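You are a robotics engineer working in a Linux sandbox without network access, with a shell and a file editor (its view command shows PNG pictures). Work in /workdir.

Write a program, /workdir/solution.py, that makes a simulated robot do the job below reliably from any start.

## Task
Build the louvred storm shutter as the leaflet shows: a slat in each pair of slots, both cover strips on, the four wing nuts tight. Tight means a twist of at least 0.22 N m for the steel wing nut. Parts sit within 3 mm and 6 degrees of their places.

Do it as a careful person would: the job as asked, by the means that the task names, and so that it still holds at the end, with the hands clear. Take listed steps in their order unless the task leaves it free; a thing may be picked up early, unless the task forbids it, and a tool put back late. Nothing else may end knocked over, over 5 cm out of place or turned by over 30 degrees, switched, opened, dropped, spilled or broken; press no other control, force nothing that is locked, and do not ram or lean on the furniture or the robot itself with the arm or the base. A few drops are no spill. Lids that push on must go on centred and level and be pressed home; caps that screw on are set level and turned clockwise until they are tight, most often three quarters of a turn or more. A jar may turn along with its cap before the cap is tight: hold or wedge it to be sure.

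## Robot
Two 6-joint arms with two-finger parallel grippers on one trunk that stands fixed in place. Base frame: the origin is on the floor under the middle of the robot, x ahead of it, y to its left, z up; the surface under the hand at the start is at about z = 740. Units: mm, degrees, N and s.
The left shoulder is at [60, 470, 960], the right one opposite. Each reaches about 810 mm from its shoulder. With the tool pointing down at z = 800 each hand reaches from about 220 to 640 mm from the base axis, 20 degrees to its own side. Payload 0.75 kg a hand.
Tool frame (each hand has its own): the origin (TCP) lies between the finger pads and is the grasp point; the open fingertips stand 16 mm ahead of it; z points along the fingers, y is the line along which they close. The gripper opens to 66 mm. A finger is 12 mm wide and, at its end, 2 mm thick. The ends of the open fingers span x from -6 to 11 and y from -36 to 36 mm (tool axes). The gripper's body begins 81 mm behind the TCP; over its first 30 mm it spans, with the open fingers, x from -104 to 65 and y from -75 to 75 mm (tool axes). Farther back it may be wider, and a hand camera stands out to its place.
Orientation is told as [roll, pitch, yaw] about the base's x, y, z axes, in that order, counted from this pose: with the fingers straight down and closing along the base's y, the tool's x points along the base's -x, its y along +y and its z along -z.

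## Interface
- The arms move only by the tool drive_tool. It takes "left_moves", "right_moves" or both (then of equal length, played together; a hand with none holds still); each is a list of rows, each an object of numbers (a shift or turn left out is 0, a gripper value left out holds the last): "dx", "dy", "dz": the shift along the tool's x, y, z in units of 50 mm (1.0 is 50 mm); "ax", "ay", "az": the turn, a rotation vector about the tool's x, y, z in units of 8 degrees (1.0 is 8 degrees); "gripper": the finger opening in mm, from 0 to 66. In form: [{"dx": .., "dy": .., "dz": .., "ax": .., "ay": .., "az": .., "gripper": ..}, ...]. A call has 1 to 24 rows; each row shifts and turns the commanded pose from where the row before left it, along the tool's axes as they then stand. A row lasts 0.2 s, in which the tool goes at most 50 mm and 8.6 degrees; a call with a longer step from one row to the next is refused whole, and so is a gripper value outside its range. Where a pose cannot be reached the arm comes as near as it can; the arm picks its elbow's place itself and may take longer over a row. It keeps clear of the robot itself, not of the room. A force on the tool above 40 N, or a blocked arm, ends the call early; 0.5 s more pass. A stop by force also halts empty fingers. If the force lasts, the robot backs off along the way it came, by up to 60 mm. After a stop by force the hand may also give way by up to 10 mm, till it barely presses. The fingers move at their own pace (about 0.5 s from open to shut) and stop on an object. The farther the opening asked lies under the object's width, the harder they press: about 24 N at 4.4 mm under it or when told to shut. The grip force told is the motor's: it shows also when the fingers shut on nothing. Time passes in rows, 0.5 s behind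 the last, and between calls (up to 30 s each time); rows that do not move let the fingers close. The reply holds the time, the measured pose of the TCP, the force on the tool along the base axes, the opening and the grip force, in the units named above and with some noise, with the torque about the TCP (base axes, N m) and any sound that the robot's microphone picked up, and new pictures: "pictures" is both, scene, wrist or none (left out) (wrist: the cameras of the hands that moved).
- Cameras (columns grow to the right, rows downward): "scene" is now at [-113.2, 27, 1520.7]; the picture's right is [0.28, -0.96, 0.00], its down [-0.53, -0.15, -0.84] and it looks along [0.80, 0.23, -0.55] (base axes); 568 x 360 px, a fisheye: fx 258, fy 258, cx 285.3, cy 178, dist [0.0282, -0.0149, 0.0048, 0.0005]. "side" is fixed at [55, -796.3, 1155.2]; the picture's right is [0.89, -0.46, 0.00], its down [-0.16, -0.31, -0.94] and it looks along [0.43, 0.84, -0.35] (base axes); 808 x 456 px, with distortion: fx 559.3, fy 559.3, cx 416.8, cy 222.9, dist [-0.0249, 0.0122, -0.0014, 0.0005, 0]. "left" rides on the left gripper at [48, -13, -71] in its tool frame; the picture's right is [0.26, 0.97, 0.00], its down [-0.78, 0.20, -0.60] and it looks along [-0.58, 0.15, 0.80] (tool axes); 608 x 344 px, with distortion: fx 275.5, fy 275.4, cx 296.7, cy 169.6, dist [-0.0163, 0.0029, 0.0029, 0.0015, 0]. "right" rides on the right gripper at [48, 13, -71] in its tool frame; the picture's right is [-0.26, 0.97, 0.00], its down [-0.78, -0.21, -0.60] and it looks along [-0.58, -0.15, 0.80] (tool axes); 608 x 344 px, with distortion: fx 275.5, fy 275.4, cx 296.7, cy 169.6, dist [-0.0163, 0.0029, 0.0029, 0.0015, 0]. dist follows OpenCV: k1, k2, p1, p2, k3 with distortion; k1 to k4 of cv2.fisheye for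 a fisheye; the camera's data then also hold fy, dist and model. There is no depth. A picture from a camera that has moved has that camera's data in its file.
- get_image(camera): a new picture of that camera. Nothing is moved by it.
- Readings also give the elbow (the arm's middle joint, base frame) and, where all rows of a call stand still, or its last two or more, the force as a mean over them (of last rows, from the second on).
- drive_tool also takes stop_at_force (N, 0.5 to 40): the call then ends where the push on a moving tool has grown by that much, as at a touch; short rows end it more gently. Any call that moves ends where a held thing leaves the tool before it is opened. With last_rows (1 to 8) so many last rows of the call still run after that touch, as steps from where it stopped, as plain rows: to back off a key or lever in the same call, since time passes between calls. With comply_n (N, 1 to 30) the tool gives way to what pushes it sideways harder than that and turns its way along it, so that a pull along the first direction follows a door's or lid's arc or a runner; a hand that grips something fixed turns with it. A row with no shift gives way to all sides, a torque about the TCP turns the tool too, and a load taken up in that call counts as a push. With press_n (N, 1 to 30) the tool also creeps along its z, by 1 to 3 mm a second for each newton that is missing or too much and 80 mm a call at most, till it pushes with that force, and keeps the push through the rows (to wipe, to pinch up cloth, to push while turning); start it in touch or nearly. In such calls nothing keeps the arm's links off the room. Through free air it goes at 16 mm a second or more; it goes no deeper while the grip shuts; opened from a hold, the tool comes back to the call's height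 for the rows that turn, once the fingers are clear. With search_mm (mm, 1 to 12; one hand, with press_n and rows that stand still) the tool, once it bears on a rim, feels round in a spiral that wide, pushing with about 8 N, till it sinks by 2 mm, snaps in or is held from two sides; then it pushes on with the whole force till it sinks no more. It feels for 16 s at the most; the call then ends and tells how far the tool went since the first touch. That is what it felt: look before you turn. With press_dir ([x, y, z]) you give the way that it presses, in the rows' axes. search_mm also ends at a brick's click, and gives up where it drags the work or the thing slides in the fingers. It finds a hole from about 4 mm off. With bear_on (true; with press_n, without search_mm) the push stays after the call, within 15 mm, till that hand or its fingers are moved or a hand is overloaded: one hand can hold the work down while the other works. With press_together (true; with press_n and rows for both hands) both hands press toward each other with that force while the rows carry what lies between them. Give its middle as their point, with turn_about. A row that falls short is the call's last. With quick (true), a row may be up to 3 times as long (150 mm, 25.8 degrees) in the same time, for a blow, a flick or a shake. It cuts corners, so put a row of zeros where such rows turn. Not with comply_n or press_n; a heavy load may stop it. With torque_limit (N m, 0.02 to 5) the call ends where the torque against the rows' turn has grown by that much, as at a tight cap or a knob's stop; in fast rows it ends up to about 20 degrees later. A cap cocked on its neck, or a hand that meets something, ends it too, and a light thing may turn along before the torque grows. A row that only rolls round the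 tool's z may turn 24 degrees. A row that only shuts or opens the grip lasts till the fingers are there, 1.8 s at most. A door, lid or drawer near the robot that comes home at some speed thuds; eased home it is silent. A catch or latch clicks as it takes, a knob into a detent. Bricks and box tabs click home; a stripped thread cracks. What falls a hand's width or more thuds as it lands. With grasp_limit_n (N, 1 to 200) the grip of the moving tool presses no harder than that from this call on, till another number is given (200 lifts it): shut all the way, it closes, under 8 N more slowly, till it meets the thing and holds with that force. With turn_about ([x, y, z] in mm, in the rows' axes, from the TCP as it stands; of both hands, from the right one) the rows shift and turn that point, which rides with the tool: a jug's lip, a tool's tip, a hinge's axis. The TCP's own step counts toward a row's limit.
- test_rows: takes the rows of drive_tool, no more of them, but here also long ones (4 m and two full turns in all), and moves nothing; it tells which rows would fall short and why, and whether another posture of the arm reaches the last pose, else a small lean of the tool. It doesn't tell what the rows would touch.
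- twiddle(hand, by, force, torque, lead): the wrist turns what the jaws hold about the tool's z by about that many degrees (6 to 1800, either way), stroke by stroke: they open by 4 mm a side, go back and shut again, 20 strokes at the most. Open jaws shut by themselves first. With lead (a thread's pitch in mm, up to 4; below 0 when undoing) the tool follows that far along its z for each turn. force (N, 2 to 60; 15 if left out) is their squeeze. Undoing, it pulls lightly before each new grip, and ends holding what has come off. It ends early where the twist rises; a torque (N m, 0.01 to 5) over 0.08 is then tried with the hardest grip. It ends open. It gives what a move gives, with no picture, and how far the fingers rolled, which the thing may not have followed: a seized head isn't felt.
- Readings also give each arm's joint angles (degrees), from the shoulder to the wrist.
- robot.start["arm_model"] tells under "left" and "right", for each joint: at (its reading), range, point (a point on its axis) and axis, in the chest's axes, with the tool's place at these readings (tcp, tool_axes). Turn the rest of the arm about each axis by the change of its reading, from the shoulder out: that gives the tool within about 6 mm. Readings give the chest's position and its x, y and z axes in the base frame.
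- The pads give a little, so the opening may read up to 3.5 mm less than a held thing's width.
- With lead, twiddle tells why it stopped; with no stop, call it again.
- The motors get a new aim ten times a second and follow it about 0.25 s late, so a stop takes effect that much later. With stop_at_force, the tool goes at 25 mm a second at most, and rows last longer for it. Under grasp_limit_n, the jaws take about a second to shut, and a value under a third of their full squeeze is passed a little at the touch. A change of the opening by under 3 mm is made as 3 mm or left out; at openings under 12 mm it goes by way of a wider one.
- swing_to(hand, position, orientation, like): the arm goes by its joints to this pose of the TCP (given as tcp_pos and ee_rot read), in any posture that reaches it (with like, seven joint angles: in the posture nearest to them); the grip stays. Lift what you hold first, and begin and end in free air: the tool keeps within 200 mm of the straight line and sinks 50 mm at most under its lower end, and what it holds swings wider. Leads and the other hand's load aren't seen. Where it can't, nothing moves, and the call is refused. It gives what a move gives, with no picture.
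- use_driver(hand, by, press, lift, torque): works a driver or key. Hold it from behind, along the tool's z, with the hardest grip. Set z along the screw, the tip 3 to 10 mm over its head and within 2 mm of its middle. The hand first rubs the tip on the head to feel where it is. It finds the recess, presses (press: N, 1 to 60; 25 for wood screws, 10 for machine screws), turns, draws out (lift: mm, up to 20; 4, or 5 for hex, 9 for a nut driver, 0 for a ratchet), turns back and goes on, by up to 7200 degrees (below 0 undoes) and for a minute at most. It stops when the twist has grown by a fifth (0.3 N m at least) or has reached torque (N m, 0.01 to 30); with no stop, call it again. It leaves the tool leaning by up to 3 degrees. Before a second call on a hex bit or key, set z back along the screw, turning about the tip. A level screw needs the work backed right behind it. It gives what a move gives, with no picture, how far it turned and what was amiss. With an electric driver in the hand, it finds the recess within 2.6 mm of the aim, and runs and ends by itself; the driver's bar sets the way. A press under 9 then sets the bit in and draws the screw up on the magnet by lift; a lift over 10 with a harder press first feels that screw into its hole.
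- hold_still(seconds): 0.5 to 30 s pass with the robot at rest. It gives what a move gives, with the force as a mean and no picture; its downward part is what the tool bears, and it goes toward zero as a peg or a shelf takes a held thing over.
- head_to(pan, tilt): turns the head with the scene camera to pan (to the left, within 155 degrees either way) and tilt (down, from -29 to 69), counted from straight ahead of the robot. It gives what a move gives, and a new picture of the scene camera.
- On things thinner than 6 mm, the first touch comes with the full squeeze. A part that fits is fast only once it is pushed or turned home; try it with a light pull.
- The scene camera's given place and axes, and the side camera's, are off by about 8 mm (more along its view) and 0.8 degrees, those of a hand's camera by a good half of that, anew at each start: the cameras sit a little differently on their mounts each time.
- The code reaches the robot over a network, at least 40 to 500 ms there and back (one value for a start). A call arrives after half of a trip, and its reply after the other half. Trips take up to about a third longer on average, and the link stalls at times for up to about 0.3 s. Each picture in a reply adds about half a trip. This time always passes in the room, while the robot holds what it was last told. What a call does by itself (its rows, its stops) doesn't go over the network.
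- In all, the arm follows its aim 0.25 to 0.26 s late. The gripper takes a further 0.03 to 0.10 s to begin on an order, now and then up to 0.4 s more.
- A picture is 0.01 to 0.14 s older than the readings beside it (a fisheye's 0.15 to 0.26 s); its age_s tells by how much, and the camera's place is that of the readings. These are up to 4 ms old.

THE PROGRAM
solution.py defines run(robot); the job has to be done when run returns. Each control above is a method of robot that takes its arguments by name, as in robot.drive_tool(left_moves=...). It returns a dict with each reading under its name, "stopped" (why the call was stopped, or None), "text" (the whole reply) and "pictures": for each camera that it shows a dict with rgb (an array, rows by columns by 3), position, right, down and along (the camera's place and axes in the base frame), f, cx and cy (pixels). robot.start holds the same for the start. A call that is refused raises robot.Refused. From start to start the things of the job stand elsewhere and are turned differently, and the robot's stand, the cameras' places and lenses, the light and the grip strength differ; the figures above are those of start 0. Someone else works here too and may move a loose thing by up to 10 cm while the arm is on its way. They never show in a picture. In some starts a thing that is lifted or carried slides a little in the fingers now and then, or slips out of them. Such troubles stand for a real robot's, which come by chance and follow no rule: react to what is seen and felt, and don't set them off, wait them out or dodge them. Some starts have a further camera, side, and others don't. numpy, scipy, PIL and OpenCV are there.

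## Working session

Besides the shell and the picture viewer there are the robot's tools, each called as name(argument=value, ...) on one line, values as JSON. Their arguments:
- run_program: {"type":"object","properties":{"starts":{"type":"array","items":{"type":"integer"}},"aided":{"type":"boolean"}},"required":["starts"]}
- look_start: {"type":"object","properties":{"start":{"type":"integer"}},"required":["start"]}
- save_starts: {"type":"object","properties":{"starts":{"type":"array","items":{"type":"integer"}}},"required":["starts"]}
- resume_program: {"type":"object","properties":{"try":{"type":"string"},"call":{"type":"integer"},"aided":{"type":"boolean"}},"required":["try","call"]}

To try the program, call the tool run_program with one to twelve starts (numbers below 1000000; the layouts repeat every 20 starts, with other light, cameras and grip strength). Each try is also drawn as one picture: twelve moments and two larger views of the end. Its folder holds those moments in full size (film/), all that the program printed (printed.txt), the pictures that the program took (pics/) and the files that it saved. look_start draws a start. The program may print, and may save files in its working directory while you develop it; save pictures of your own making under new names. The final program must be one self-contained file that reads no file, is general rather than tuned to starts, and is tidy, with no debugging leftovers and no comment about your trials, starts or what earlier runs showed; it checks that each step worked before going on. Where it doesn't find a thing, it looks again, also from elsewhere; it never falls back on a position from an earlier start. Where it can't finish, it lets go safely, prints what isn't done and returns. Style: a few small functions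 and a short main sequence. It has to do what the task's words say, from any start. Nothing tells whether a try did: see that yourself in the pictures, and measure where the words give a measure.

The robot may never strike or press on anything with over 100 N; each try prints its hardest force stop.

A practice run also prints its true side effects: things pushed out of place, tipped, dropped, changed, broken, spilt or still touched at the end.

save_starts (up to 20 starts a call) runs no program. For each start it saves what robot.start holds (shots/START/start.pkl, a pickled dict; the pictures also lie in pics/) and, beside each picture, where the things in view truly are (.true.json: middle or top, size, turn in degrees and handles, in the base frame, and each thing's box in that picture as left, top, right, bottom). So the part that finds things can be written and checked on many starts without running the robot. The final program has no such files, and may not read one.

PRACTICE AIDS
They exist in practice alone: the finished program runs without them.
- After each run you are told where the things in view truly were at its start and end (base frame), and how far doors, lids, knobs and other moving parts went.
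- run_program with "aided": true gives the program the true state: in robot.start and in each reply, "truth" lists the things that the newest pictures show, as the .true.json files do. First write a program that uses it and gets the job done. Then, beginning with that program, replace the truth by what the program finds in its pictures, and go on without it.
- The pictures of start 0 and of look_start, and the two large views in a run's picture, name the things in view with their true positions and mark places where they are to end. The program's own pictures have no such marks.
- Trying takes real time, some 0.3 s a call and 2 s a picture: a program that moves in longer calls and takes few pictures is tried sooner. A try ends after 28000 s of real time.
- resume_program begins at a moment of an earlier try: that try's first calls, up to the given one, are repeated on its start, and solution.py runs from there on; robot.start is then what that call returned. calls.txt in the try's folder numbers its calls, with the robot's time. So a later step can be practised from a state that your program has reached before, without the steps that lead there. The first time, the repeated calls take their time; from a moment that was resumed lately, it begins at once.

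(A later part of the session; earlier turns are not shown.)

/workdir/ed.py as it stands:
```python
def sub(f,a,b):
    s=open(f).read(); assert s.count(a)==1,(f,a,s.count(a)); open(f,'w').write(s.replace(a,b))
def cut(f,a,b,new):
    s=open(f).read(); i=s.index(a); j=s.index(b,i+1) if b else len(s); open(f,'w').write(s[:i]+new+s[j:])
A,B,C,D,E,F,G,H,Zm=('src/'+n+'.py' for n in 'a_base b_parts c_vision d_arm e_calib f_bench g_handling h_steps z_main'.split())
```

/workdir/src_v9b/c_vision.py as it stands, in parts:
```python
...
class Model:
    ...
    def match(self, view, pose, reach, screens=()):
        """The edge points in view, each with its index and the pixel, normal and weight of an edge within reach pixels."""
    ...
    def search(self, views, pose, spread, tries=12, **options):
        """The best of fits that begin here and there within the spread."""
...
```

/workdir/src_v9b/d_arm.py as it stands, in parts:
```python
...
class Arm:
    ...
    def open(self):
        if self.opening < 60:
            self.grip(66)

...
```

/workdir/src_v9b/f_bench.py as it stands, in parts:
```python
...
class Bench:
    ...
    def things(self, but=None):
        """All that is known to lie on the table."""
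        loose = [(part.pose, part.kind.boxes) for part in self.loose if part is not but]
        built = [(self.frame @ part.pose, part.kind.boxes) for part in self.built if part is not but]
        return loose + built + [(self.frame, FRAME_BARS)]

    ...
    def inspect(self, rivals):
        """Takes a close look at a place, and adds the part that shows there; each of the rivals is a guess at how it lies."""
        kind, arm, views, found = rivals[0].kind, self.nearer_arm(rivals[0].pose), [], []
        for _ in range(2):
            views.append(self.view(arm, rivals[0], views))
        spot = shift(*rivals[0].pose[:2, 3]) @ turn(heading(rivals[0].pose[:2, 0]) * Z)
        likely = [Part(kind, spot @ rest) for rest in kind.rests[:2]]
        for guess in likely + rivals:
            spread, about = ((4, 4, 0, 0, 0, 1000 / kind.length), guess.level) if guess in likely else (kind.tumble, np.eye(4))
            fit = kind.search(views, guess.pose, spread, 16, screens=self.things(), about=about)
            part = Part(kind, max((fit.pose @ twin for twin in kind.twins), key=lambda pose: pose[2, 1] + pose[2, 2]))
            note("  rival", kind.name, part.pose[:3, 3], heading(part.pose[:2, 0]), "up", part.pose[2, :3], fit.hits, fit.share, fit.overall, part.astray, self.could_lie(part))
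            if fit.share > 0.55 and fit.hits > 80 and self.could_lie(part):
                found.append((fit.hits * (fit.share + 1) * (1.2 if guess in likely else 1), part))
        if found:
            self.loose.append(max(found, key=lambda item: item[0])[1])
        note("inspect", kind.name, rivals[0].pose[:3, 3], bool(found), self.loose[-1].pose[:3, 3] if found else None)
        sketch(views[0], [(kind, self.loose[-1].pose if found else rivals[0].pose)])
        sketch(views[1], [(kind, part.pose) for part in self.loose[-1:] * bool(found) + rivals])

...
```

```bash
cd /workdir; cat runs/049_start99/log.txt | cut -c1-220
```

```text
[359] resumed /workdir/runs/043_start99/mid.pkl
[359] shove left -2.1 [-60.06 215.05  29.27] [ 43.47 275.74  29.27] [-0.  0. -1.]
[374] FAILED fit_slat 126 no slat lies where it can be gripped
[446]   rival slat [ 89.41 297.84  32.  ] 33.92 up [-0.  0.  1.] 70 0.16 0.2 False True
[446]   rival slat [ 94.5 287.1   3.5] -152.5 up [0. 1. 0.] 221 0.57 0.78 True True
[446]   rival slat [ 94.65 287.05   5.24] -152.62 up [0.   0.99 0.15] 341 0.88 0.91 True True
[446]   rival slat [ 94.54 287.     4.99] -152.63 up [0.01 0.99 0.14] 333 0.9 0.95 True True
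[446] inspect slat [ 93.32 288.49   6.91] True [ 94.65 287.05   5.24]
[458]   rival wing nut [  51.19 -417.93   -0.  ] 113.91 up [-0.  0.  1.] 75 0.48 0.5 False True
[458]   rival wing nut [  43.63 -418.48    9.24] 108.7 up [ 0.    0.98 -0.17] 77 0.45 0.51 True True
[458]   rival wing nut [  53.57 -417.39    5.67] 61.55 up [ 0.83  0.55 -0.1 ] 77 0.49 0.5 True False
[458]   rival wing nut [  55.88 -418.99   -3.33] -6.93 up [-0.19  0.26  0.95] 75 0.42 0.43 True True
[458] inspect wing nut [  44.52 -424.51   17.75] False None
[469]   rival wing nut [  60.77 -420.8    -0.  ] 116.05 up [-0.  0.  1.] 81 0.53 0.55 False True
[469]   rival wing nut [  67.72 -414.48    9.24] -58.05 up [-0.    0.98 -0.17] 78 0.44 0.46 True True
[469]   rival wing nut [  63.36 -416.17   10.33] -56.2 up [0.04 0.99 0.11] 97 0.5 0.55 True True
[469] inspect wing nut [  62.61 -415.83   10.02] False None
[481]   rival wing nut [ 80.12 192.49   0.  ] -156.41 up [0. 0. 1.] 38 0.35 0.4 False True
[481]   rival wing nut [ 87.65 200.49   9.24] 18.73 up [-0.    0.98 -0.17] 30 0.4 0.43 True False
[481]   rival wing nut [ 81.05 203.15  50.1 ] -159.06 up [-0.18  0.22  0.96] 72 0.49 0.5 True False
[481]   rival wing nut [ 83.97 195.23  51.57] -27.59 up [ 0.22  0.94 -0.25] 64 0.36 0.37 True True
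[481] inspect wing nut [ 78.   191.5   39.19] False None
[489]   rival wing nut [ 93.68 114.63  -0.  ] -97.54 up [-0.  0.  1.] 21 0.42 0.43 False False
[489]   rival wing nut [ 90.66 116.59   9.24] 88.18 up [ 0.    0.98 -0.17] 12 0.3 0.6 True False
[489]   rival wing nut [ 98.76 123.87  59.72] 64.18 up [-0.18  0.97 -0.14] 63 0.43 0.43 True True
[489]   rival wing nut [115.17 128.34  60.57] -33.38 up [-0.15  0.99 -0.06] 72 0.45 0.45 True True
[489]   rival wing nut [ 99.07 121.75  45.3 ] 14.31 up [0.29 0.23 0.93] 74 0.41 0.45 True True
[489] inspect wing nut [103.27 117.08  55.37] False None
[499]   rival wing nut [-122.22  378.64    0.  ] 93.83 up [-0.  0.  1.] 40 0.43 0.43 False False
[499]   rival wing nut [-133.53  389.81    9.24] 78.76 up [-0.    0.98 -0.17] 31 0.47 0.53 True False
[499]   rival wing nut [-126.03  383.69   65.3 ] 108.77 up [-0.32  0.04  0.95] 79 0.45 0.48 True True
[499]   rival wing nut [-134.1   375.16   71.55] -156.71 up [0.34 0.53 0.77] 82 0.57 0.58 True False
[499] inspect wing nut [-128.59  376.79   59.26] False None
[508]   rival wing nut [ 70.39 385.03  -0.  ] -130.28 up [0. 0. 1.] 34 0.62 0.65 False False
[508]   rival wing nut [ 65.75 391.86   9.24] 25.4 up [ 0.    0.98 -0.17] 26 0.56 0.59 True False
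[508]   rival wing nut [ 61.72 384.99  69.58] 18.56 up [ 0.11  0.96 -0.25] 80 0.45 0.55 True True
[508]   rival wing nut [ 83.19 381.15  65.41] -129.56 up [-0.56  0.44  0.7 ] 82 0.45 0.45 True True
[508] inspect wing nut [ 67.51 384.17  71.91] False None
[518]   rival wing nut [  99.82 -193.77   -0.  ] 157.85 up [0. 0. 1.] 77 0.41 0.44 False True
[518]   rival wing nut [  99.66 -203.24    9.24] 160.59 up [ 0.    0.98 -0.17] 73 0.48 0.51 True False
[518]   rival wing nut [  90.34 -208.55   55.83] 162.73 up [0.27 0.96 0.01] 67 0.38 0.4 True False
[518] inspect wing nut [  97.96 -203.03   43.19] False None
[529]   rival wing nut [ 103.27 -192.47   -0.  ] -39.96 up [-0.  0.  1.] 68 0.51 0.52 False False
[529]   rival wing nut [ 107.94 -177.4     9.24] 12.86 up [-0.    0.98 -0.17] 66 0.51 0.52 True False
[529]   rival wing nut [ 105.8  -192.27   59.39] -66.87 up [ 0.09  0.47 -0.88] 53 0.39 0.41 True False
[529]   rival wing nut [ 102.24 -192.21   10.21] 167.39 up [-0.74  0.03  0.67] 85 0.46 0.51 True False
[529] inspect wing nut [ 106.29 -187.56   47.58] False None
[529] found [('slat', array([ 95., 287.,   5.]), array([0.  , 0.99, 0.15]))]
[529] checkpoint rsurvey0 529
[529] shove left 2.53 [ -7.13 238.28  19.77] [ 55.03 270.47  19.77] [-0.  0. -1.]
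[543] FAILED fit_slat 126 no slat lies where it can be gripped
[615]   rival slat [138.22 317.27  32.  ] -152.73 up [-0.  0.  1.] 77 0.17 0.19 False True
[615]   rival slat [142.99 310.66   3.5 ] -152.7 up [0. 1. 0.] 324 0.63 0.91 True True
[615]   rival slat [143.1  310.61   2.81] -152.72 up [0. 1. 0.] 319 0.55 0.9 True True
[615]   rival slat [143.1  310.62   2.81] -152.72 up [0. 1. 0.] 320 0.56 0.9 True True
[615] inspect slat [143.46 311.19   2.05] True [142.99 310.66   3.5 ]
[615] found [('slat', array([143., 311.,   3.]), array([0., 1., 0.]))]
[615] checkpoint rsurvey1 615
[621] last look slat [-0.82 -0.    0.56 -0.    0.2  -0.  ] 118 1.0 1.0 grip [  0.    -0.47   0.   -88.56  18.82 -18.82] 24.49
[626] down [-0.57 -0.88 -0.51  0.27 -0.17  0.24] [-2.5  0.9  0.9]
[629] grip slat left [ 0.1  -0.38  0.1   0.39 -0.16 -0.06] 47.0 19.8 [-3.1  1.2  2.4]
[630] meet [-72.  32.  79.  45.  55.  90.] [ 27.  32.  95.  89.  68. -49.] [75.  0.  9.  0. 20.  0.]
[642] hold slat left True [-0.65  0.09  0.7  -0.69  0.3   0.04] 253 0.63 0.72 other 253 0.63 258 0.71
[651] down [ 0.28  1.6  -0.19 -0.19 -0.06 -0.07] [-2.1 -2.1  1.3]
[655] grip slat right [-0.05 -0.21  0.61 -0.24 -0.11  0.55] 6.0 19.8 [ 3.2  2.  -0.1]
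[670] hold slat right True [-0.26 -0.24  0.4  -1.04  0.08 -0.19] 307 0.95 0.99 other 307 0.95 307 0.95
[671] frame False [ 0.47 -0.46  0.02 -0.03 -0.01  0.1 ] 867 0.96 0.98
[671] meet [ 41.  36.  97. 114.  89. -85.] [-42.  16.  86. -53.  71.  17.] [75.  0. 10.  0. 30.  0.]
[682] hold slat right True [-0.58  0.4   0.68  0.84  0.18  0.33] 371 1.0 1.0 other 371 1.0 371 1.0
[690] down [ 1.39  0.57 -0.05 -0.14  0.22  0.32] [-2.5  2.3 -0.1]
[695] grip slat left [-0.24  0.03 -0.23 -0.11 -0.09  0.07] 6.1 19.7 [ 1.4 -2.9  0.2]
[708] hold slat left True [ 0.82  0.55  1.09 -0.28 -3.8   0.43] 324 0.67 0.93 other 324 0.67 324 0.67
[710] frame False [-0.26 -0.55  0.19  0.03 -0.    0.06] 785 0.96 0.97
[717] mouth True [ 0.63 -0.25 -1.1  -0.07 -0.08  0.13]
[718] carry [-0.91 -2.59  2.6   0.07  0.22  0.17] [ 1.6 -2.1 -1.8]
[719] carry [-1.49 -2.92 -0.44  0.04  0.02  0.37] [-1.   2.5  0.2]
[720] carry [-0.3   0.28 -1.04 -0.09 -0.05 -0.08] [ 2.  -3.4 -1.9]
[726] hold slat left True [-0.4  -0.38  0.14  0.44  0.21  0.26] 302 0.62 0.97 other 302 0.62 302 0.62
[728] in [-0.54 -1.22  0.34 -0.26  0.26 -0.08]
[736] frame False [-0.67  1.13 -0.24 -0.01  0.01  0.16] 289 0.98 0.98
[736] seated slat [-0.   -0.18  0.15 -0.31  0.01 -0.  ] 120 1.0
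[736] checkpoint rstep0 736
```

View /workdir/runs/049_start99/film.png

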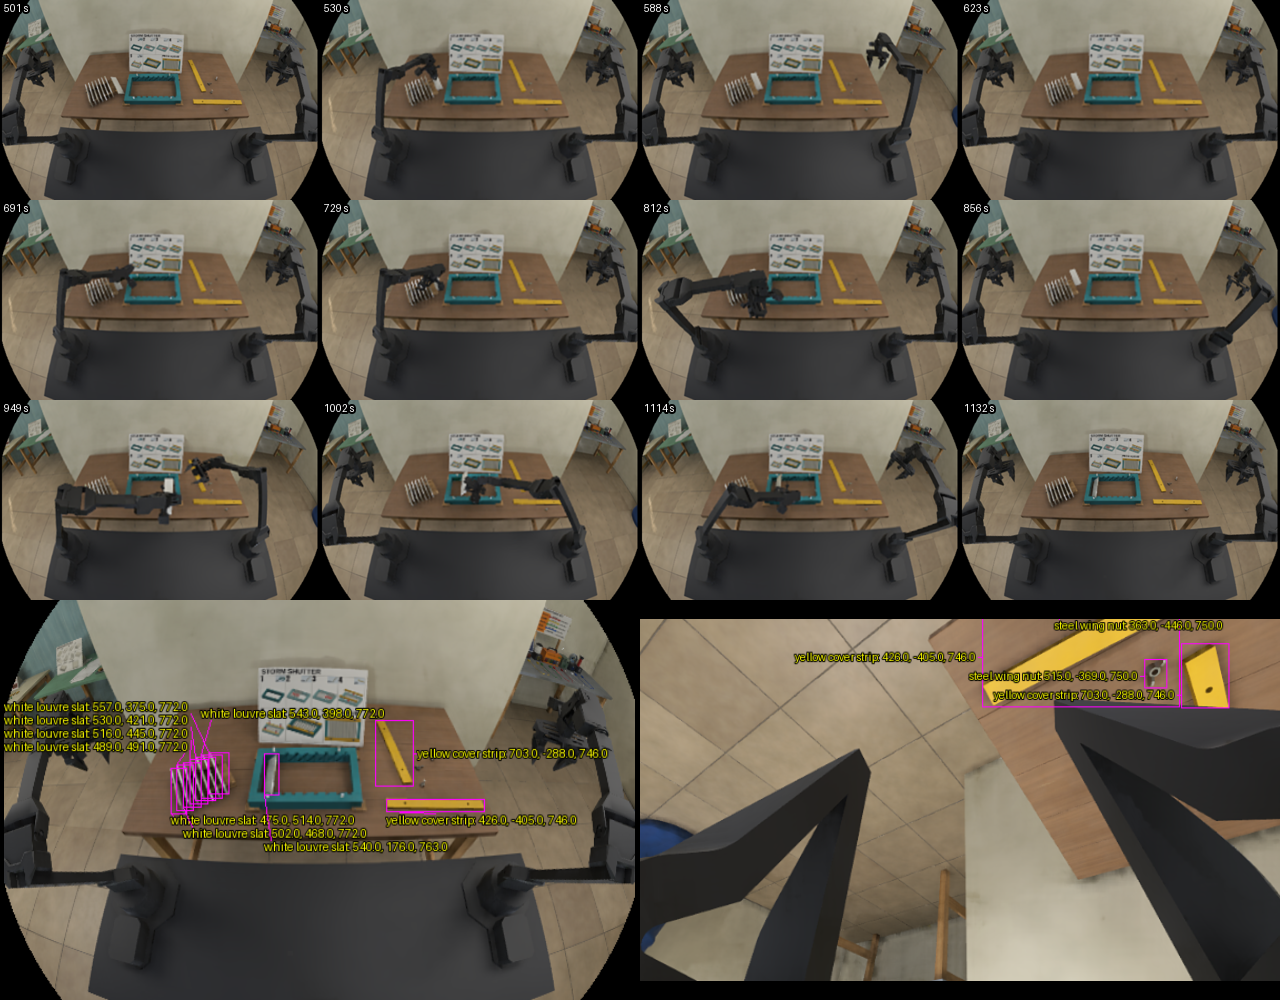

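```bash
cd /workdir; ls runs/049_start99/ | grep sk04 | head -20; python - <<'E'
import cv2,glob,numpy as np
fs=sorted(glob.glob('/workdir/runs/049_start99/sk0458*.jpg')+glob.glob('/workdir/runs/049_start99/sk0469*.jpg'))
ims=[cv2.resize(cv2.imread(f),None,fx=.6,fy=.6) for f in fs]
cv2.imwrite('/workdir/v/a49.png',np.vstack([np.hstack(ims[:2]),np.hstack(ims[2:4])]))
E
```

```text
sk0446_1.jpg
sk0446_1.pkl
sk0446_2.jpg
sk0446_2.pkl
sk0458_3.jpg
sk0458_3.pkl
sk0458_4.jpg
sk0458_4.pkl
sk0469_5.jpg
sk0469_5.pkl
sk0469_6.jpg
sk0469_6.pkl
sk0481_7.jpg
sk0481_7.pkl
sk0481_8.jpg
sk0481_8.pkl
sk0489_10.jpg
sk0489_10.pkl
sk0489_9.jpg
sk0489_9.pkl
```

View /workdir/v/a49.png

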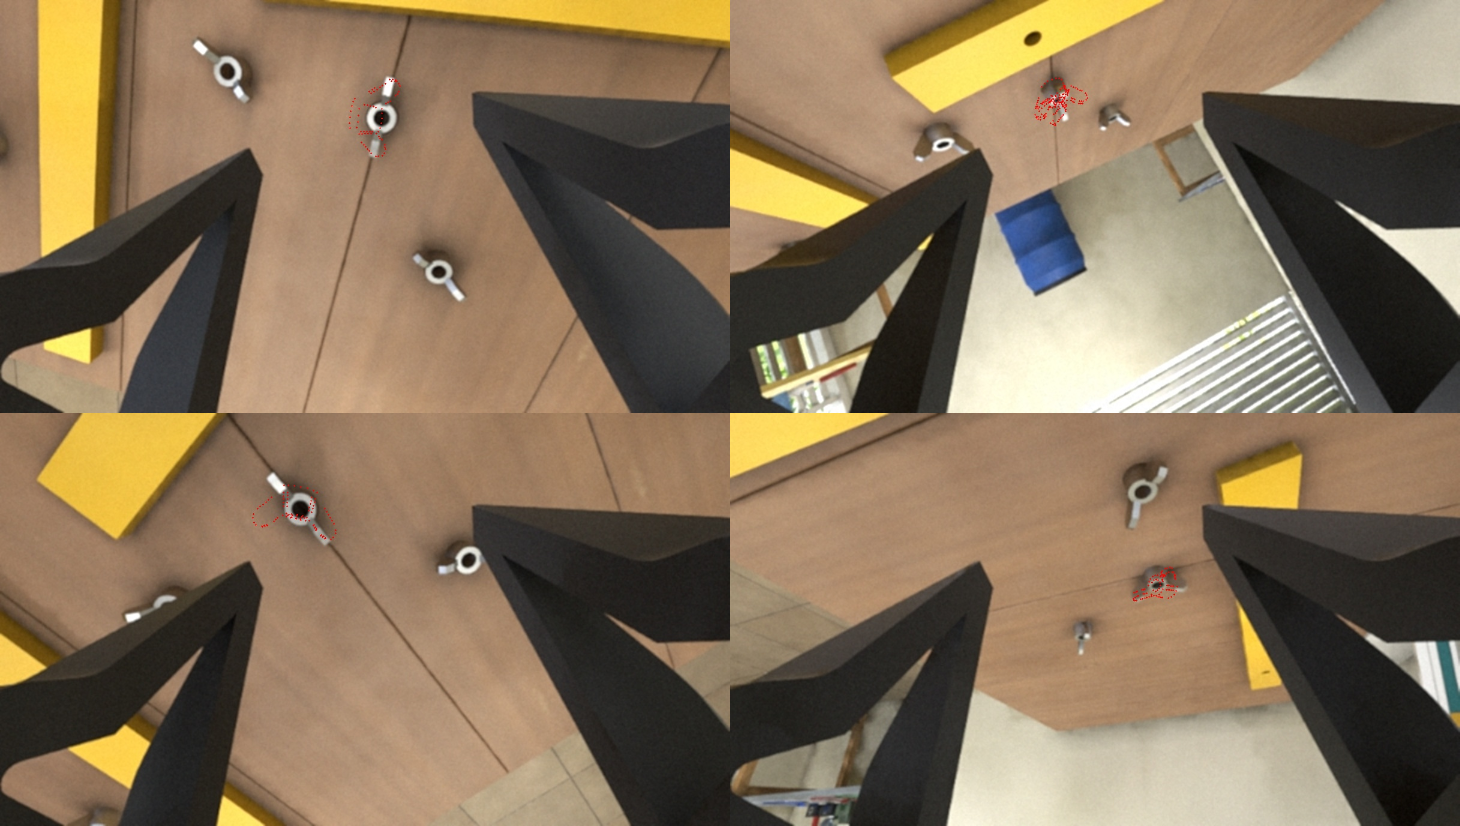

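```bash
cd /workdir; cat src/c_vision.py
```

```text
# ---------------------------------------------------------------- pictures

# A fitted pose; how many edge points bear it out, their share along the part's worse axis and in all; how firmly they fix it.
Fit = namedtuple("Fit", "pose hits share overall information")
Match = namedtuple("Match", "points indices pixels normals weights")


class View:
    """A picture, with the pose of its camera in the world."""

    def __init__(self, picture, pose):
        self.lens, self.pose = picture, pose
        self.rgb = cv2.GaussianBlur(picture["rgb"].astype(np.float32), (0, 0), 0.7)
        self.height, self.width = self.rgb.shape[:2]
        soft = cv2.GaussianBlur(self.rgb, (0, 0), 1.2)
        most, least = soft.max(2), soft.min(2)
        black = ((most < 85) & (most - least < 0.3 * most + 2)).astype(np.uint8)
        block = np.ones((5, 5))
        self.covered = cv2.dilate(cv2.morphologyEx(black, cv2.MORPH_OPEN, block), block)

    def moved(self, by):
        view = copy.copy(self)
        view.pose = by @ self.pose
        return view

    def project(self, points):
        """Pixels of world points; what lies far out of view lands outside the picture."""
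        p, lens, k = apply(inv(self.pose), points), self.lens, self.lens["dist"]
        x, y = (p[..., i] / np.maximum(p[..., 2], 1e-3) for i in (0, 1))
        r2 = x * x + y * y + 1e-12
        if lens["model"] == "fisheye":
            t = np.arctan(np.sqrt(r2))
            gain = t * (1 + k[0] * t**2 + k[1] * t**4 + k[2] * t**6 + k[3] * t**8) / np.sqrt(r2)
            u, v = x * gain, y * gain
        else:
            near = r2 < 4
            r2 = np.minimum(r2, 4)
            gain = 1 + k[0] * r2 + k[1] * r2**2 + k[4] * r2**3
            u = x * gain + near * (2 * k[2] * x * y + k[3] * (r2 + 2 * x * x))
            v = y * gain + near * (2 * k[3] * x * y + k[2] * (r2 + 2 * y * y))
        return np.stack([u * lens["f"] + lens["cx"], v * lens["fy"] + lens["cy"]], -1).clip(-5e3, 5e3)

    def inside(self, pixels, margin=3):
        return np.all((pixels > margin) & (pixels < np.array([self.width, self.height]) - 1 - margin), -1)

    def shows(self, point):
        pixel = self.project(point)
        return self.inside(pixel) and not self.covered[int(pixel[1]), int(pixel[0])]

    def outline(self, things, scale=1.0):
        """The shape of things, each a pose and its boxes, in the picture shrunk by scale."""
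        mask = np.zeros((round(self.height * scale), round(self.width * scale)), np.uint8)
        for pose, boxes in things:
            for low, high in boxes:
                points = apply(pose, grid(low, high, 10))
                local = apply(inv(self.pose), points)
                points = points[(local[:, 2] > 3) & (abs(local[:, :2]).max(1) < 2 * local[:, 2])]
                if len(points) > 2:
                    corners = np.round(((self.project(points) + 0.5) * scale - 0.5) * 16).astype(np.int32)
                    cv2.fillConvexPoly(mask, cv2.convexHull(corners), 1, cv2.LINE_8, 4)
        return mask

    def against_table(self):
        """How much bluer and how much brighter than the brown table each pixel is, as logarithms."""
        red, green, blue = np.moveaxis(np.log(self.rgb + 5), 2, 0)
        brown = (self.covered == 0) & (blue < red - 0.2) & (green < red - 0.15)
        return [image - (np.median(image[brown]) if brown.any() else 0) for image in (blue - red, green)]


def sample(image, pixels):
    u, v = pixels[..., 0].astype(np.float32), pixels[..., 1].astype(np.float32)
    return cv2.remap(image, u, v, cv2.INTER_LINEAR, borderMode=cv2.BORDER_REPLICATE)


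def told_pose(picture):
    """The camera's pose in the base frame, as the picture tells it."""
    u, _, vt = np.linalg.svd(np.c_[picture["right"], picture["down"], picture["along"]])
    pose = shift(*picture["position"])
    pose[:3, :3] = u @ vt
    return pose


def hidden(eye, points, boxes):
    """Which points a box (low corner, high corner) hides from the eye."""
    ray = points - eye + 1e-9
    low, high = np.moveaxis(np.array(boxes, float), 1, 0)[:, :, None]
    a, b = (low + 0.8 - eye) / ray, (high - 0.8 - eye) / ray
    enter, leave = np.minimum(a, b).max(2), np.maximum(a, b).min(2)
    return ((enter < leave) & (enter < 1) & (enter > 0)).any(0)


class Model:
    """A part as points on its edges, each with the edge's direction and the normals of its two faces.
    The radius rounds the edges; on a part with shine, an edge of the wrong colour still counts that much."""

    def __init__(self, edges, boxes, colour, step=4, radius=0, shine=0):
        rows = []
        for a, b, *normals in np.array(edges, float):
            length = norm(b - a)
            count = max(1, round(length / step))
            trim = min(2.0, 0.3 * length) / length
            parts = np.linspace(trim, 1 - trim, count) if count > 1 else [0.5]
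            rows += [[a + (b - a) * t, (b - a) / length, *unit(np.array(normals))] for t in parts]
        self.points, self.along, self.first, self.second = np.moveaxis(np.array(rows), 1, 0)
        self.crosswise = abs(self.along[:, 0]) < 0.7
        self.boxes, self.colour, self.radius, self.shine = boxes, np.array(colour, np.float32), radius, shine

    def visible(self, view, pose, screens=()):
        """Which edge points are in view, where they show on the part, and the direction that leads into their brighter face."""
        eye = apply(inv(pose), view.pose[:3, 3])
        sight = unit(eye - self.points)
        facing = np.array([(sight * n).sum(1) for n in (self.first, self.second)])
        outwards = unit(abs(facing[1:].T) * self.first + abs(facing[:1].T) * self.second)
        points = self.points + self.radius * (outwards - self.first - self.second)
        world = apply(pose, points)
        seen = (facing.max(0) > 0.1) & view.inside(view.project(world))
        for screen_pose, boxes in [(pose, self.boxes), *screens]:
            seen[seen] = ~hidden(apply(inv(screen_pose), view.pose[:3, 3]), apply(inv(screen_pose), world[seen]), boxes)
        light = np.where(facing > 0.03, [self.first @ pose[2, :3], self.second @ pose[2, :3]], -9)
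        seen &= abs(light[0] - light[1]) > 0.3
        first_wins = (light[0] > light[1])[:, None]
        own, other = np.where(first_wins, self.first, self.second), np.where(first_wins, self.second, self.first)
        return seen, points, own * (own * other).sum(1, keepdims=True) - other

    def insight(self, eye):
        """How much each edge point moves across the line of sight as the part shifts and turns, mm for mm."""
        sight = eye - self.points
        across = np.cross(sight, self.along) / np.square(sight).sum(1, keepdims=True)
        levers = np.sqrt(np.square(self.points).mean(0).sum() - np.square(self.points).mean(0))
        return np.c_[across, np.cross(self.points, across) / levers]

    def match(self, view, pose, reach, screens=()):
        """The edge points in view, each with its index and the pixel, normal and weight of an edge within reach pixels."""
        seen, points, inward = self.visible(view, pose, screens)
        points = points[seen]
        if not len(points):
            return Match(points, np.zeros(0, int), points[:, :2], points[:, :2], np.zeros(0))
        pixels = view.project(apply(pose, points))
        along = unit(view.project(apply(pose, points + 0.3 * self.along[seen])) - pixels)
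        normal = along[:, ::-1] * [-1, 1]
        normal *= np.sign(((view.project(apply(pose, points + 0.3 * inward[seen])) - pixels) * normal).sum(1))[:, None]
        steps = np.arange(-reach - 1, reach + 1.01, 0.5)
        line = pixels[:, None] + steps[:, None] * normal[:, None]
        profile = sum(sample(view.rgb, line + k * along[:, None]) for k in (-1, 0, 1)) / 3
        slope, steps = profile[:, 2:] - profile[:, :-2], steps[1:-1]
        strength = np.clip(6 * slope @ self.colour, self.shine * norm(slope, axis=2), norm(slope, axis=2))
        covered = sample(view.covered, line)[:, 1:-1] > 0
        peak = (strength >= np.roll(strength, 1, 1)) & (strength > np.roll(strength, -1, 1)) & (strength > 3) & ~covered
        peak[:, [0, -1]] = False
        score = np.sqrt(strength) * peak * np.exp(-0.5 * (steps / reach) ** 2)
        row, best = np.arange(len(points)), score.argmax(1).clip(1, len(steps) - 2)
        a, b, c = (strength[row, best + k] for k in (-1, 0, 1))
        offset = steps[best] + 0.5 * np.clip(0.5 * (a - c) / np.minimum(a - 2 * b + c, -1e-6), -0.5, 0.5)
        weight, free = np.minimum(b / 12, 1) * (score[row, best] > 0), ~covered[:, len(steps) // 2]
        return Match(points[free], np.flatnonzero(seen)[free], (pixels + offset[:, None] * normal)[free], normal[free], weight[free])

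    def fit(self, views, pose, spread, reaches=(12, 8, 5, 3, 2.5), screens=(), about=np.eye(4), nudge=np.zeros(6)):
        """The pose that lays the edges on the pictures; spread is how far each freedom of the frame about may be off."""
        prior, moved = 1 / np.square(np.asarray(spread, float) + 1e-4), twist(nudge)
        start, back = pose @ about, inv(about)
        for reach in reaches:
            matches = [self.match(view, start @ moved @ back, reach, screens) for view in views]
            index, weight = np.concatenate([m.indices for m in matches]), np.concatenate([m.weights for m in matches])

            def misfit(by):
                return np.concatenate([((view.project(apply(start @ by @ back, m.points)) - m.pixels) * m.normals).sum(1)
                                       for view, m in zip(views, matches)])

            error = misfit(moved)
            slopes = np.stack([(misfit(moved @ twist(0.01 * e)) - error) / 0.01 for e in np.eye(6)], 1)
            for _ in range(3):
                weighted = slopes.T * weight / (1 + (4 * error / reach) ** 2) ** 2
                information = weighted @ slopes
                pull = weighted @ error + prior * untwist(moved)
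                moved = moved @ twist(-np.linalg.solve(information + np.diag(prior), pull))
                error = misfit(moved)
        pixels_per_mm = max(view.lens["f"] / norm(view.pose[:3, 3] - pose[:3, 3]) for view in views)
        hit, crosswise = (abs(error) < 0.8 + 0.5 * pixels_per_mm) & (weight > 0), self.crosswise[index]
        share = min(hit[crosswise == way].sum() / max((crosswise == way).sum(), 10) for way in set(self.crosswise))
        return Fit(start @ moved @ back, hit.sum(), share, hit.sum() / max(len(hit), 20), information)

    def search(self, views, pose, spread, tries=12, **options):
        """The best of fits that begin here and there within the spread."""
        nudges = np.random.default_rng(0).normal(size=(tries, 6)) * spread
        best = self.fit(views, pose, spread, **options)
        for nudge in nudges:
            if best.share > 0.88:
                break
            best = max(best, self.fit(views, pose, spread, nudge=nudge, **options), key=lambda fit: fit.hits * (fit.share + 0.2))
        return best


def mosaic(views, images, low, high, z, step):
    """Images of the views laid on the level plane z, rows along x and columns along y; near views count most."""
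    x, y = np.meshgrid(np.arange(low[0], high[0], step), np.arange(low[1], high[1], step), indexing="ij")
    places, total, weights = np.stack([x, y, np.full(x.shape, z)], -1), 0, 1e-6
    for view, image in zip(views, images):
        pixels = view.project(places)
        weight = view.inside(pixels, 0) * (sample(view.covered, pixels) == 0) * (300 / norm(places - view.pose[:3, 3], axis=2)) ** 4
        total, weights = total + weight * sample(np.float32(image), pixels), weights + weight
    return np.float32(total / weights)


def best_places(image, template, angles):
    """The peaks (score, row and column, angle) at which the template covers the image, the best first."""
    size, best, turned = int(np.hypot(*template.shape)) | 1, np.full(image.shape, -1e9), np.zeros(image.shape)
    for angle in angles:
        matrix = cv2.getRotationMatrix2D(((template.shape[1] - 1) / 2, (template.shape[0] - 1) / 2), float(angle), 1)
        matrix[:, 2] += (size - np.array(template.shape[::-1])) / 2
        cover = cv2.filter2D(image, -1, cv2.warpAffine(template, matrix, (size, size)), borderType=cv2.BORDER_CONSTANT)
        turned[cover > best] = angle
        best = np.maximum(best, cover)
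    peaks = np.argwhere(best >= cv2.dilate(best, np.ones((13, 13))))
    found = [(best[tuple(p)] / template.clip(0).sum(), p, turned[tuple(p)]) for p in peaks]
    return sorted(found, key=lambda peak: -peak[0])
```

```bash
cd /workdir; cat t85.py
```

```text
import sys,glob,pickle,re; sys.path.insert(0,'.')
import dev; c=dev.load(); from core import *
# replay logged close inspections with the new candidates
dev.sketch=c.sketch=lambda *a:None
for run in sys.argv[1:]:
    log=open(run+'/log.txt').read()
    for m in re.finditer(r'\[(\d+)\] inspect (.*?) (\[.*?\]) (True|False) (.*)',log):
        fs=sorted(glob.glob(f'{run}/sk{int(m[1]):04d}_*.pkl'),key=lambda f:int(f[:-4].split('_')[-1]))[-2:]
        if len(fs)<2: continue
        data=[pickle.load(open(f,'rb')) for f in fs]; b=dev.relink(data[1][3]); kind={k.name:k for k in COUNTS}[m[2]]
        b.rack=[]; found=m[4]=='True'
        old=b.loose.pop().pose if found else None
        rivals=[Part(kind,p) for p in data[1][2][int(found):]]
        views=iter([View(d[0],d[1]) for d in data]); b.view=lambda *a,**k:next(views)
        n=len(b.loose); c.note=lambda *a:None; b.inspect(rivals)
        new=b.loose[-1].pose if len(b.loose)>n else None
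        f=lambda p:None if p is None else (p[:3,3].round(1),p[2,:3].round(2))
        if found or new is not None: print(run[5:],m[1],kind.name,f(old),'->',f(new))
```

```bash
cd /workdir; export OMP_NUM_THREADS=1 OPENBLAS_NUM_THREADS=1; nproc; python - <<'E'
from ed import *
sub(F,"""((4, 4, 0, 0, 0, 1000 / kind.length), guess.level)""","""((7, 7, 0, 0, 0, 1500 / kind.length), guess.level)""")
sub(F,"""fit = kind.search(views, guess.pose, spread, 16, screens=self.things(), about=about)""","""fit = kind.search(views, guess.pose, spread, 60 if guess in likely else 16, screens=self.things(), about=about)""")
E
grep -l "inspect wing" runs/*/log.txt | xargs -n1 dirname > /tmp/insp.txt; wc -l /tmp/insp.txt; grep -c "inspect" $(sed 's/$/\/log.txt/' /tmp/insp.txt) | tail -30; time python t85.py runs/049_start99
```

```text
1
8 /tmp/insp.txt
runs/038_start23/log.txt:9
runs/038_start24/log.txt:2
runs/038_start25/log.txt:5
runs/039_start28/log.txt:25
runs/039_start30/log.txt:9
runs/039_start66/log.txt:1
runs/040_start72/log.txt:3
runs/049_start99/log.txt:10
049_start99 446 slat (array([ 94.6, 287. ,   5.2]), array([0.  , 0.99, 0.15])) -> (array([ 94.6, 287. ,   5.2]), array([0.  , 0.99, 0.15]))
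049_start99 458 wing nut None -> (array([  57.7, -422.1,   -0. ]), array([-0.,  0.,  1.]))
049_start99 469 wing nut None -> (array([  57.5, -422.2,   -0. ]), array([0., 0., 1.]))
049_start99 615 slat (array([143. , 310.7,   3.5]), array([0., 1., 0.])) -> (array([143.2, 310.7,   3.5]), array([0., 1., 0.]))
real	0m36.547s
user	0m36.387s
sys	0m0.092s
```

```bash
cd /workdir; export OMP_NUM_THREADS=1 OPENBLAS_NUM_THREADS=1; time python t85.py $(grep -v 049 /tmp/insp.txt) 2>&1 | sed 's/array//g' | cut -c1-200
```

```text
038_start23 295 slat (([-73.6, 276.6,  45.6]), ([0.  , 0.01, 1.  ])) -> (([-73.6, 276.6,  45.6]), ([0.  , 0.01, 1.  ]))
038_start23 306 wing nut None -> (([  61.8, -407.3,    9.2]), ([ 0.  ,  0.98, -0.17]))
038_start24 307 slat (([ 10.8, 225.4,   3.2]), ([0., 1., 0.])) -> (([ 10.8, 225.4,   3.5]), ([-0.,  1.,  0.]))
038_start24 319 wing nut (([ 120.1, -410.2,    8.1]), ([ 0.22,  0.97, -0.13])) -> (([ 119.3, -408.9,    7.9]), ([ 0.22,  0.97, -0.1 ]))
038_start25 320 slat (([ 35. , 355.1,  45.9]), ([0.  , 0.08, 1.  ])) -> None
038_start25 330 wing nut (([ -37.9, -435.3,    7.7]), ([ 0.21,  0.97, -0.14])) -> (([ -37.9, -435.4,    7.5]), ([ 0.21,  0.97, -0.14]))
039_start28 1428 wing nut (([  87.7, -277.7,    8. ]), ([ 0.29,  0.94, -0.17])) -> (([  87.7, -278.1,    7.4]), ([ 0.3 ,  0.95, -0.12]))
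039_start30 173 wing nut None -> (([ 167.9, -432.3,   -0. ]), ([0., 0., 1.]))
039_start30 1021 wing nut (([ 167. , -431.7,   -0.7]), ([0.05, 0.08, 1.  ])) -> (([ 167.9, -432.2,   -0. ]), ([0., 0., 1.]))
039_start66 176 wing nut (([ 259.6, -361.7,   -0. ]), ([-0.,  0.,  1.])) -> (([ 259.6, -361.7,   -0. ]), ([-0.,  0.,  1.]))
040_start72 196 wing nut (([ 263.7, -302.5,    0. ]), ([0., 0., 1.])) -> (([ 263.6, -302.5,    0. ]), ([0., 0., 1.]))
real	3m21.751s
user	3m20.710s
sys	0m0.264s
```

```bash
cd /workdir; export OMP_NUM_THREADS=1 OPENBLAS_NUM_THREADS=1; grep -n -B6 -A1 "\[306\] inspect" runs/038_start23/log.txt | cut -c1-200;  grep -n -B6 -A1 "\[320\] inspect" runs/038_start25/log.txt | cut -c1-200; grep "last look wing" runs/038_start23/log.txt | head; python - <<'E'
import cv2,glob,numpy as np
fs=sorted(glob.glob('/workdir/runs/038_start23/sk0306*.jpg'))+sorted(glob.glob('/workdir/runs/038_start25/sk0320*.jpg'))
ims=[cv2.resize(cv2.imread(f),None,fx=.6,fy=.6) for f in fs]
cv2.imwrite('/workdir/v/a49.png',np.vstack([np.hstack(ims[:2]),np.hstack(ims[2:4])]))
E
```

```text
33-[295]   rival slat [-79.3  276.36  55.76] 172.16 up [-0.02  1.    0.08] 173 0.18 0.39 True False
34-[295] inspect slat [-71.66 277.98  32.  ] True [-73.64 276.61  45.64]
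35-[306]   rival wing nut [  60.17 -399.6    -0.  ] -151.73 up [0. 0. 1.] 79 0.46 0.51 False True
36-[306]   rival wing nut [  63.79 -404.46    7.63] -148.92 up [ 0.21  0.97 -0.15] 131 0.8 0.83 True False
37-[306]   rival wing nut [  60.71 -396.43    7.75] -35.17 up [-0.14  0.92 -0.36] 96 0.55 0.57 True False
38-[306]   rival wing nut [  63.2  -395.95   -7.11] -173.99 up [0.16 0.34 0.93] 94 0.53 0.58 True False
39:[306] inspect wing nut [  62.41 -405.44    9.  ] False None
40-[314]   rival wing nut [ 107.04 -123.68    0.  ] 0.06 up [0. 0. 1.] 10 0.4 0.5 False False
37-[314]   rival slat [-246.38  433.81   32.89] 89.91 up [-0.    0.64  0.77] 220 0.31 0.55 True True
38-[314]   rival slat [-249.34  432.58   12.3 ] 89.97 up [-0.    0.74  0.68] 219 0.48 0.72 True False
39-[314] inspect slat [-261.9   437.65   32.  ] False None
40-[320]   rival slat [ 28.33 374.12  32.  ] -146.6 up [0. 0. 1.] 275 0.79 0.99 False False
41-[320]   rival slat [ 39.04 364.84  61.67] 36.03 up [0.03 0.99 0.16] 198 0.44 0.52 True False
42-[320]   rival slat [ 35.04 355.14  45.87] -150.22 up [0.   0.08 1.  ] 283 0.62 0.95 True True
43:[320] inspect slat [ 30.7  364.33  58.16] True [ 35.04 355.14  45.87]
44-[330]   rival wing nut [ -32.67 -436.91   -0.  ] 88.47 up [0. 0. 1.] 90 0.45 0.57 False True
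[181] last look wing nut [-0.21 -0.03  0.    0.    0.   -0.25] 73 0.88 0.94 grip [17.  0.  3.  0.  0.  0.] 0.48
[199] last look wing nut [ 0.4  -0.36  0.   -0.   -0.   -0.16] 71 0.97 0.99 grip [-17.   0.   3.   0.  -0. 180.] 0.51
```

View /workdir/v/a49.png

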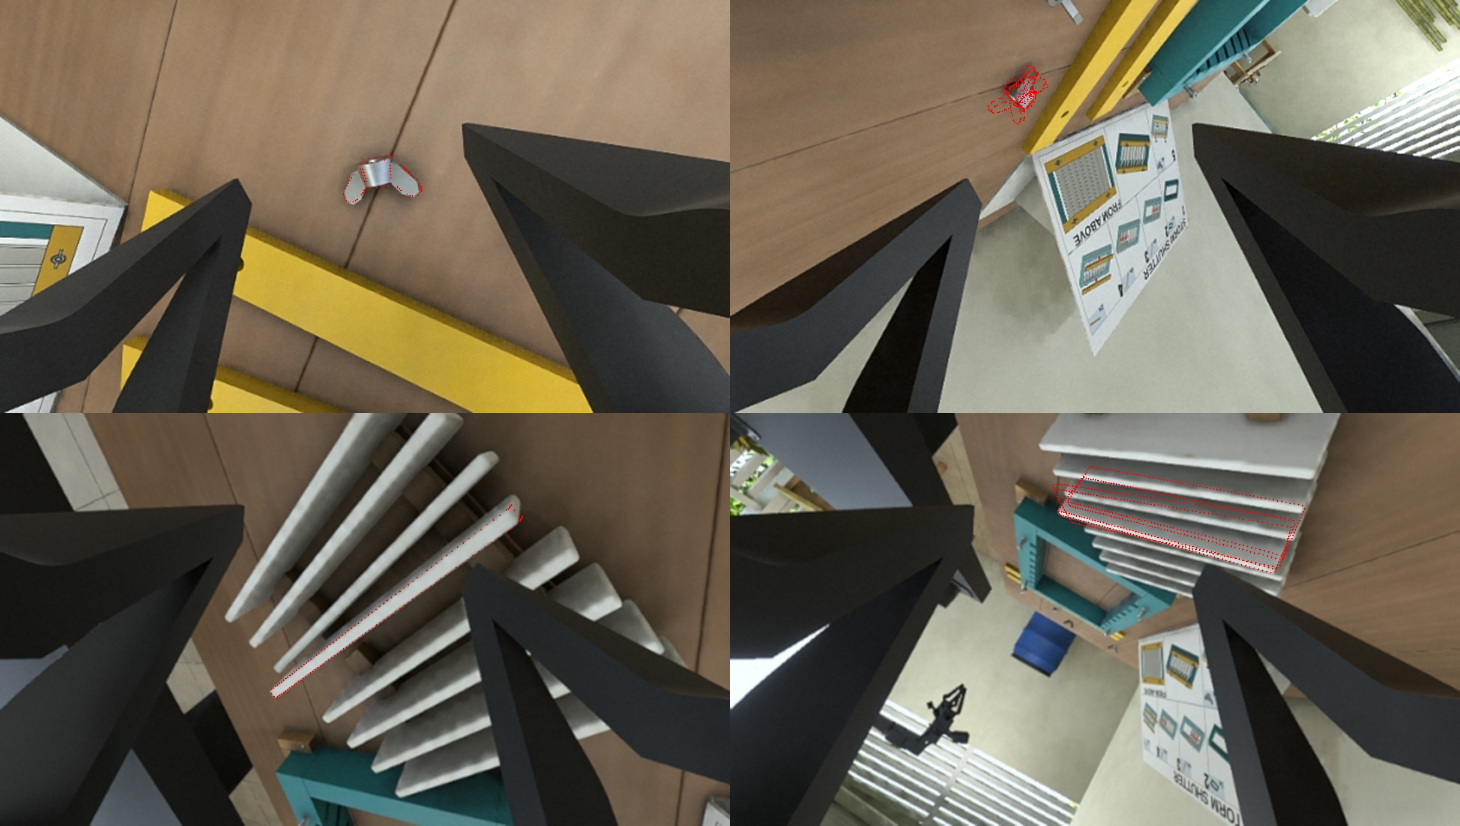

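```bash
cd /workdir; export OMP_NUM_THREADS=1 OPENBLAS_NUM_THREADS=1; sed 's/c.note=lambda \*a:None; //; s/    for m in re.finditer(r.\\\[(\\d+)/    for m in re.finditer(r'"'"'\\[(320)/' t85.py > t86.py; python t86.py runs/038_start25 | cut -c1-200; diff <(sed -n '/def inspect/,/def survey/p' src_v9/f_bench.py) <(sed -n '/def inspect/,/def survey/p' src/f_bench.py)
```

```text
  rival slat [ 22.12 370.02  32.  ] -146.64 up [0. 0. 1.] 263 0.78 0.96 False False
  rival slat [ 37.36 359.17   3.5 ] -146.58 up [-0.  1.  0.] 81 0.47 0.6 True True
  rival slat [ 36.52 354.95  52.58] -146.63 up [-0.03  1.    0.02] 213 0.35 0.62 True False
  rival slat [ 35.12 355.01  45.88] -150.23 up [0.   0.08 1.  ] 257 0.54 0.93 True True
inspect slat [ 30.7  364.33  58.16] False None
038_start25 320 slat (array([ 35. , 355.1,  45.9]), array([0.  , 0.08, 1.  ])) -> None
6,8c6,10
<         usual = shift(*rivals[0].pose[:2, 3]) @ turn(heading(rivals[0].pose[:2, 0]) * Z) @ kind.rests[0]
<         for pose, spread in [(usual, (4, 4, 0, 0, 0, 1000 / kind.length)), *((part.pose, kind.tumble) for part in rivals)]:
<             fit = kind.search(views, pose, spread, 16, screens=self.things())
---
>         spot = shift(*rivals[0].pose[:2, 3]) @ turn(heading(rivals[0].pose[:2, 0]) * Z)
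>         likely = [Part(kind, spot @ rest) for rest in kind.rests[:2]]
>         for guess in likely + rivals:
>             spread, about = ((7, 7, 0, 0, 0, 1500 / kind.length), guess.level) if guess in likely else (kind.tumble, np.eye(4))
>             fit = kind.search(views, guess.pose, spread, 60 if guess in likely else 16, screens=self.things(), about=about)
12c14
<                 found.append((fit.hits * (fit.share + 1) * (1.2 if pose is usual else 1), part))
---
>                 found.append((fit.hits * (fit.share + 1) * (1.2 if guess in likely else 1), part))
```

```bash
cd /workdir; python - <<'E'
import glob,re
rows=[]
for f in sorted(glob.glob('runs/*/log.txt')):
    for l in open(f):
        m=re.match(r'\[(\d+)\]   rival (.*?) (\[.*?\]) (\S+) up (\[.*?\]) (\d+) (\S+) (\S+) (True|False) (True|False)',l)
        if m and int(m[6])>80 and m[10]=='True' and float(m[7])>0.4: rows.append((m[2],round((float(m[7])+float(m[8]))/2,2),m[7],m[8],m[6],f[5:-8],m[1],m[3],m[5]))
for r in sorted(rows): print(*r)
E
```

```text
slat 0.48 0.44 0.52 239 038_start24 307 [  9.36 223.42   9.76] [0.   0.99 0.13]
slat 0.53 0.45 0.6 225 038_start21 301 [ 71.28 354.7   32.  ] [-0.  0.  1.]
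slat 0.53 0.47 0.6 280 046_start93 536 [-82.05 225.44  32.  ] [0. 0. 1.]
slat 0.64 0.61 0.66 252 044_start93 432 [-83.11 221.33  13.62] [0.   0.88 0.47]
slat 0.65 0.62 0.67 253 044_start93 432 [-83.09 221.33  13.64] [0.   0.88 0.47]
slat 0.68 0.57 0.78 221 049_start99 446 [ 94.5 287.1   3.5] [0. 1. 0.]
slat 0.73 0.55 0.9 319 049_start99 615 [143.1  310.61   2.81] [0. 1. 0.]
slat 0.73 0.56 0.9 320 049_start99 615 [143.1  310.62   2.81] [0. 1. 0.]
slat 0.77 0.63 0.91 324 049_start99 615 [142.99 310.66   3.5 ] [0. 1. 0.]
slat 0.78 0.62 0.95 283 038_start25 320 [ 35.04 355.14  45.87] [0.   0.08 1.  ]
slat 0.8 0.79 0.81 380 038_start24 307 [ 10.75 225.37   3.2 ] [0. 1. 0.]
slat 0.82 0.82 0.83 338 045_start99 454 [ 43.24 261.06   3.44] [-0.    1.    0.08]
slat 0.83 0.83 0.83 339 045_start99 454 [ 43.17 261.02   3.43] [-0.    1.    0.08]
slat 0.9 0.88 0.91 341 049_start99 446 [ 94.65 287.05   5.24] [0.   0.99 0.15]
slat 0.9 0.89 0.91 352 040_start69 598 [-73.08 321.97  24.96] [-0.    1.    0.02]
slat 0.9 0.89 0.91 352 040_start69 598 [-73.09 321.97  24.96] [-0.    1.    0.02]
slat 0.91 0.87 0.95 409 038_start21 301 [ 74.98 351.11  40.22] [-0.11  0.1   0.99]
slat 0.91 0.9 0.92 354 040_start69 598 [-73.08 321.97  24.97] [-0.    1.    0.02]
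slat 0.91 0.91 0.91 328 038_start23 295 [-73.64 276.61  45.64] [0.   0.01 1.  ]
slat 0.91 0.91 0.91 395 040_start73 401 [-111.81  287.93   25.54] [-0.    1.    0.03]
slat 0.91 0.91 0.91 396 040_start73 401 [-111.81  287.93   25.54] [-0.    1.    0.03]
slat 0.93 0.9 0.95 333 049_start99 446 [ 94.54 287.     4.99] [0.01 0.99 0.14]
slat 0.95 0.9 0.99 461 046_start93 536 [-81.86 221.5   23.87] [-0.    0.01  1.  ]
slat 0.95 0.95 0.96 348 040_start69 678 [-73.24 322.11  25.07] [0.   1.   0.01]
slat 0.95 0.95 0.96 350 040_start69 678 [-73.23 322.13  25.02] [0.   1.   0.01]
slat 0.96 0.96 0.97 352 040_start69 678 [-73.23 322.13  25.02] [0.   1.   0.01]
slat 0.99 0.99 1.0 317 043_start99 356 [ 39.02 269.08  15.51] [-0.    0.81  0.58]
slat 0.99 0.99 1.0 317 043_start99 356 [ 39.03 269.08  15.51] [-0.    0.81  0.58]
slat 1.0 1.0 1.0 400 040_start69 836 [-75.07 321.6   24.32] [0. 1. 0.]
slat 1.0 1.0 1.0 400 040_start69 836 [-75.07 321.6   24.32] [0. 1. 0.]
wing nut 0.44 0.42 0.47 83 039_start28 2163 [  77.38 -133.94   42.5 ] [-0.37  0.25  0.9 ]
wing nut 0.45 0.43 0.48 81 038_start23 346 [ 95.75 115.56  52.24] [0.18 0.13 0.97]
wing nut 0.45 0.45 0.45 82 049_start99 508 [ 83.19 381.15  65.41] [-0.56  0.44  0.7 ]
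wing nut 0.48 0.46 0.5 81 039_start30 1021 [ 161.62 -432.9     6.67] [ 0.31  0.94 -0.17]
wing nut 0.49 0.45 0.53 103 039_start30 214 [110.97 116.36  48.99] [-0.7   0.28  0.66]
wing nut 0.5 0.48 0.52 83 039_start66 176 [ 251.6  -349.13   13.39] [-0.35  0.91 -0.24]
wing nut 0.51 0.45 0.57 90 038_start25 330 [ -32.67 -436.91   -0.  ] [0. 0. 1.]
wing nut 0.53 0.5 0.55 97 049_start99 469 [  63.36 -416.17   10.33] [0.04 0.99 0.11]
wing nut 0.54 0.48 0.6 101 039_start30 173 [ 167.53 -432.13   -0.  ] [0. 0. 1.]
wing nut 0.54 0.53 0.55 81 049_start99 469 [  60.77 -420.8    -0.  ] [-0.  0.  1.]
wing nut 0.57 0.51 0.63 106 039_start30 1021 [ 167.94 -432.07   -0.  ] [0. 0. 1.]
wing nut 0.57 0.56 0.58 96 038_start24 319 [ 121.99 -405.88    5.73] [-0.27  0.01  0.96]
wing nut 0.59 0.55 0.64 107 039_start30 173 [ 168.02 -431.46   -1.16] [-0.05  0.02  1.  ]
wing nut 0.64 0.61 0.66 89 040_start72 196 [ 259.67 -294.39   14.41] [ 0.23  0.85 -0.47]
wing nut 0.68 0.63 0.72 132 039_start28 1428 [  87.72 -277.75    8.  ] [ 0.29  0.94 -0.17]
wing nut 0.79 0.75 0.83 144 039_start30 1021 [ 166.98 -431.75   -0.7 ] [0.05 0.08 1.  ]
wing nut 0.82 0.81 0.84 132 038_start24 319 [ 120.14 -410.24    8.13] [ 0.22  0.97 -0.13]
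wing nut 0.86 0.83 0.89 158 039_start66 176 [ 259.63 -361.74   -0.  ] [-0.  0.  1.]
wing nut 0.87 0.84 0.9 159 039_start66 176 [ 259.32 -362.07   -0.28] [-0.03  0.03  1.  ]
wing nut 0.88 0.84 0.91 159 040_start72 196 [ 263.67 -302.55    0.  ] [0. 0. 1.]
wing nut 0.9 0.86 0.93 161 040_start72 196 [ 263.45 -302.85    0.21] [0.02 0.01 1.  ]
wing nut 0.91 0.89 0.92 145 038_start25 330 [ -37.92 -435.29    7.71] [ 0.21  0.97 -0.14]
```

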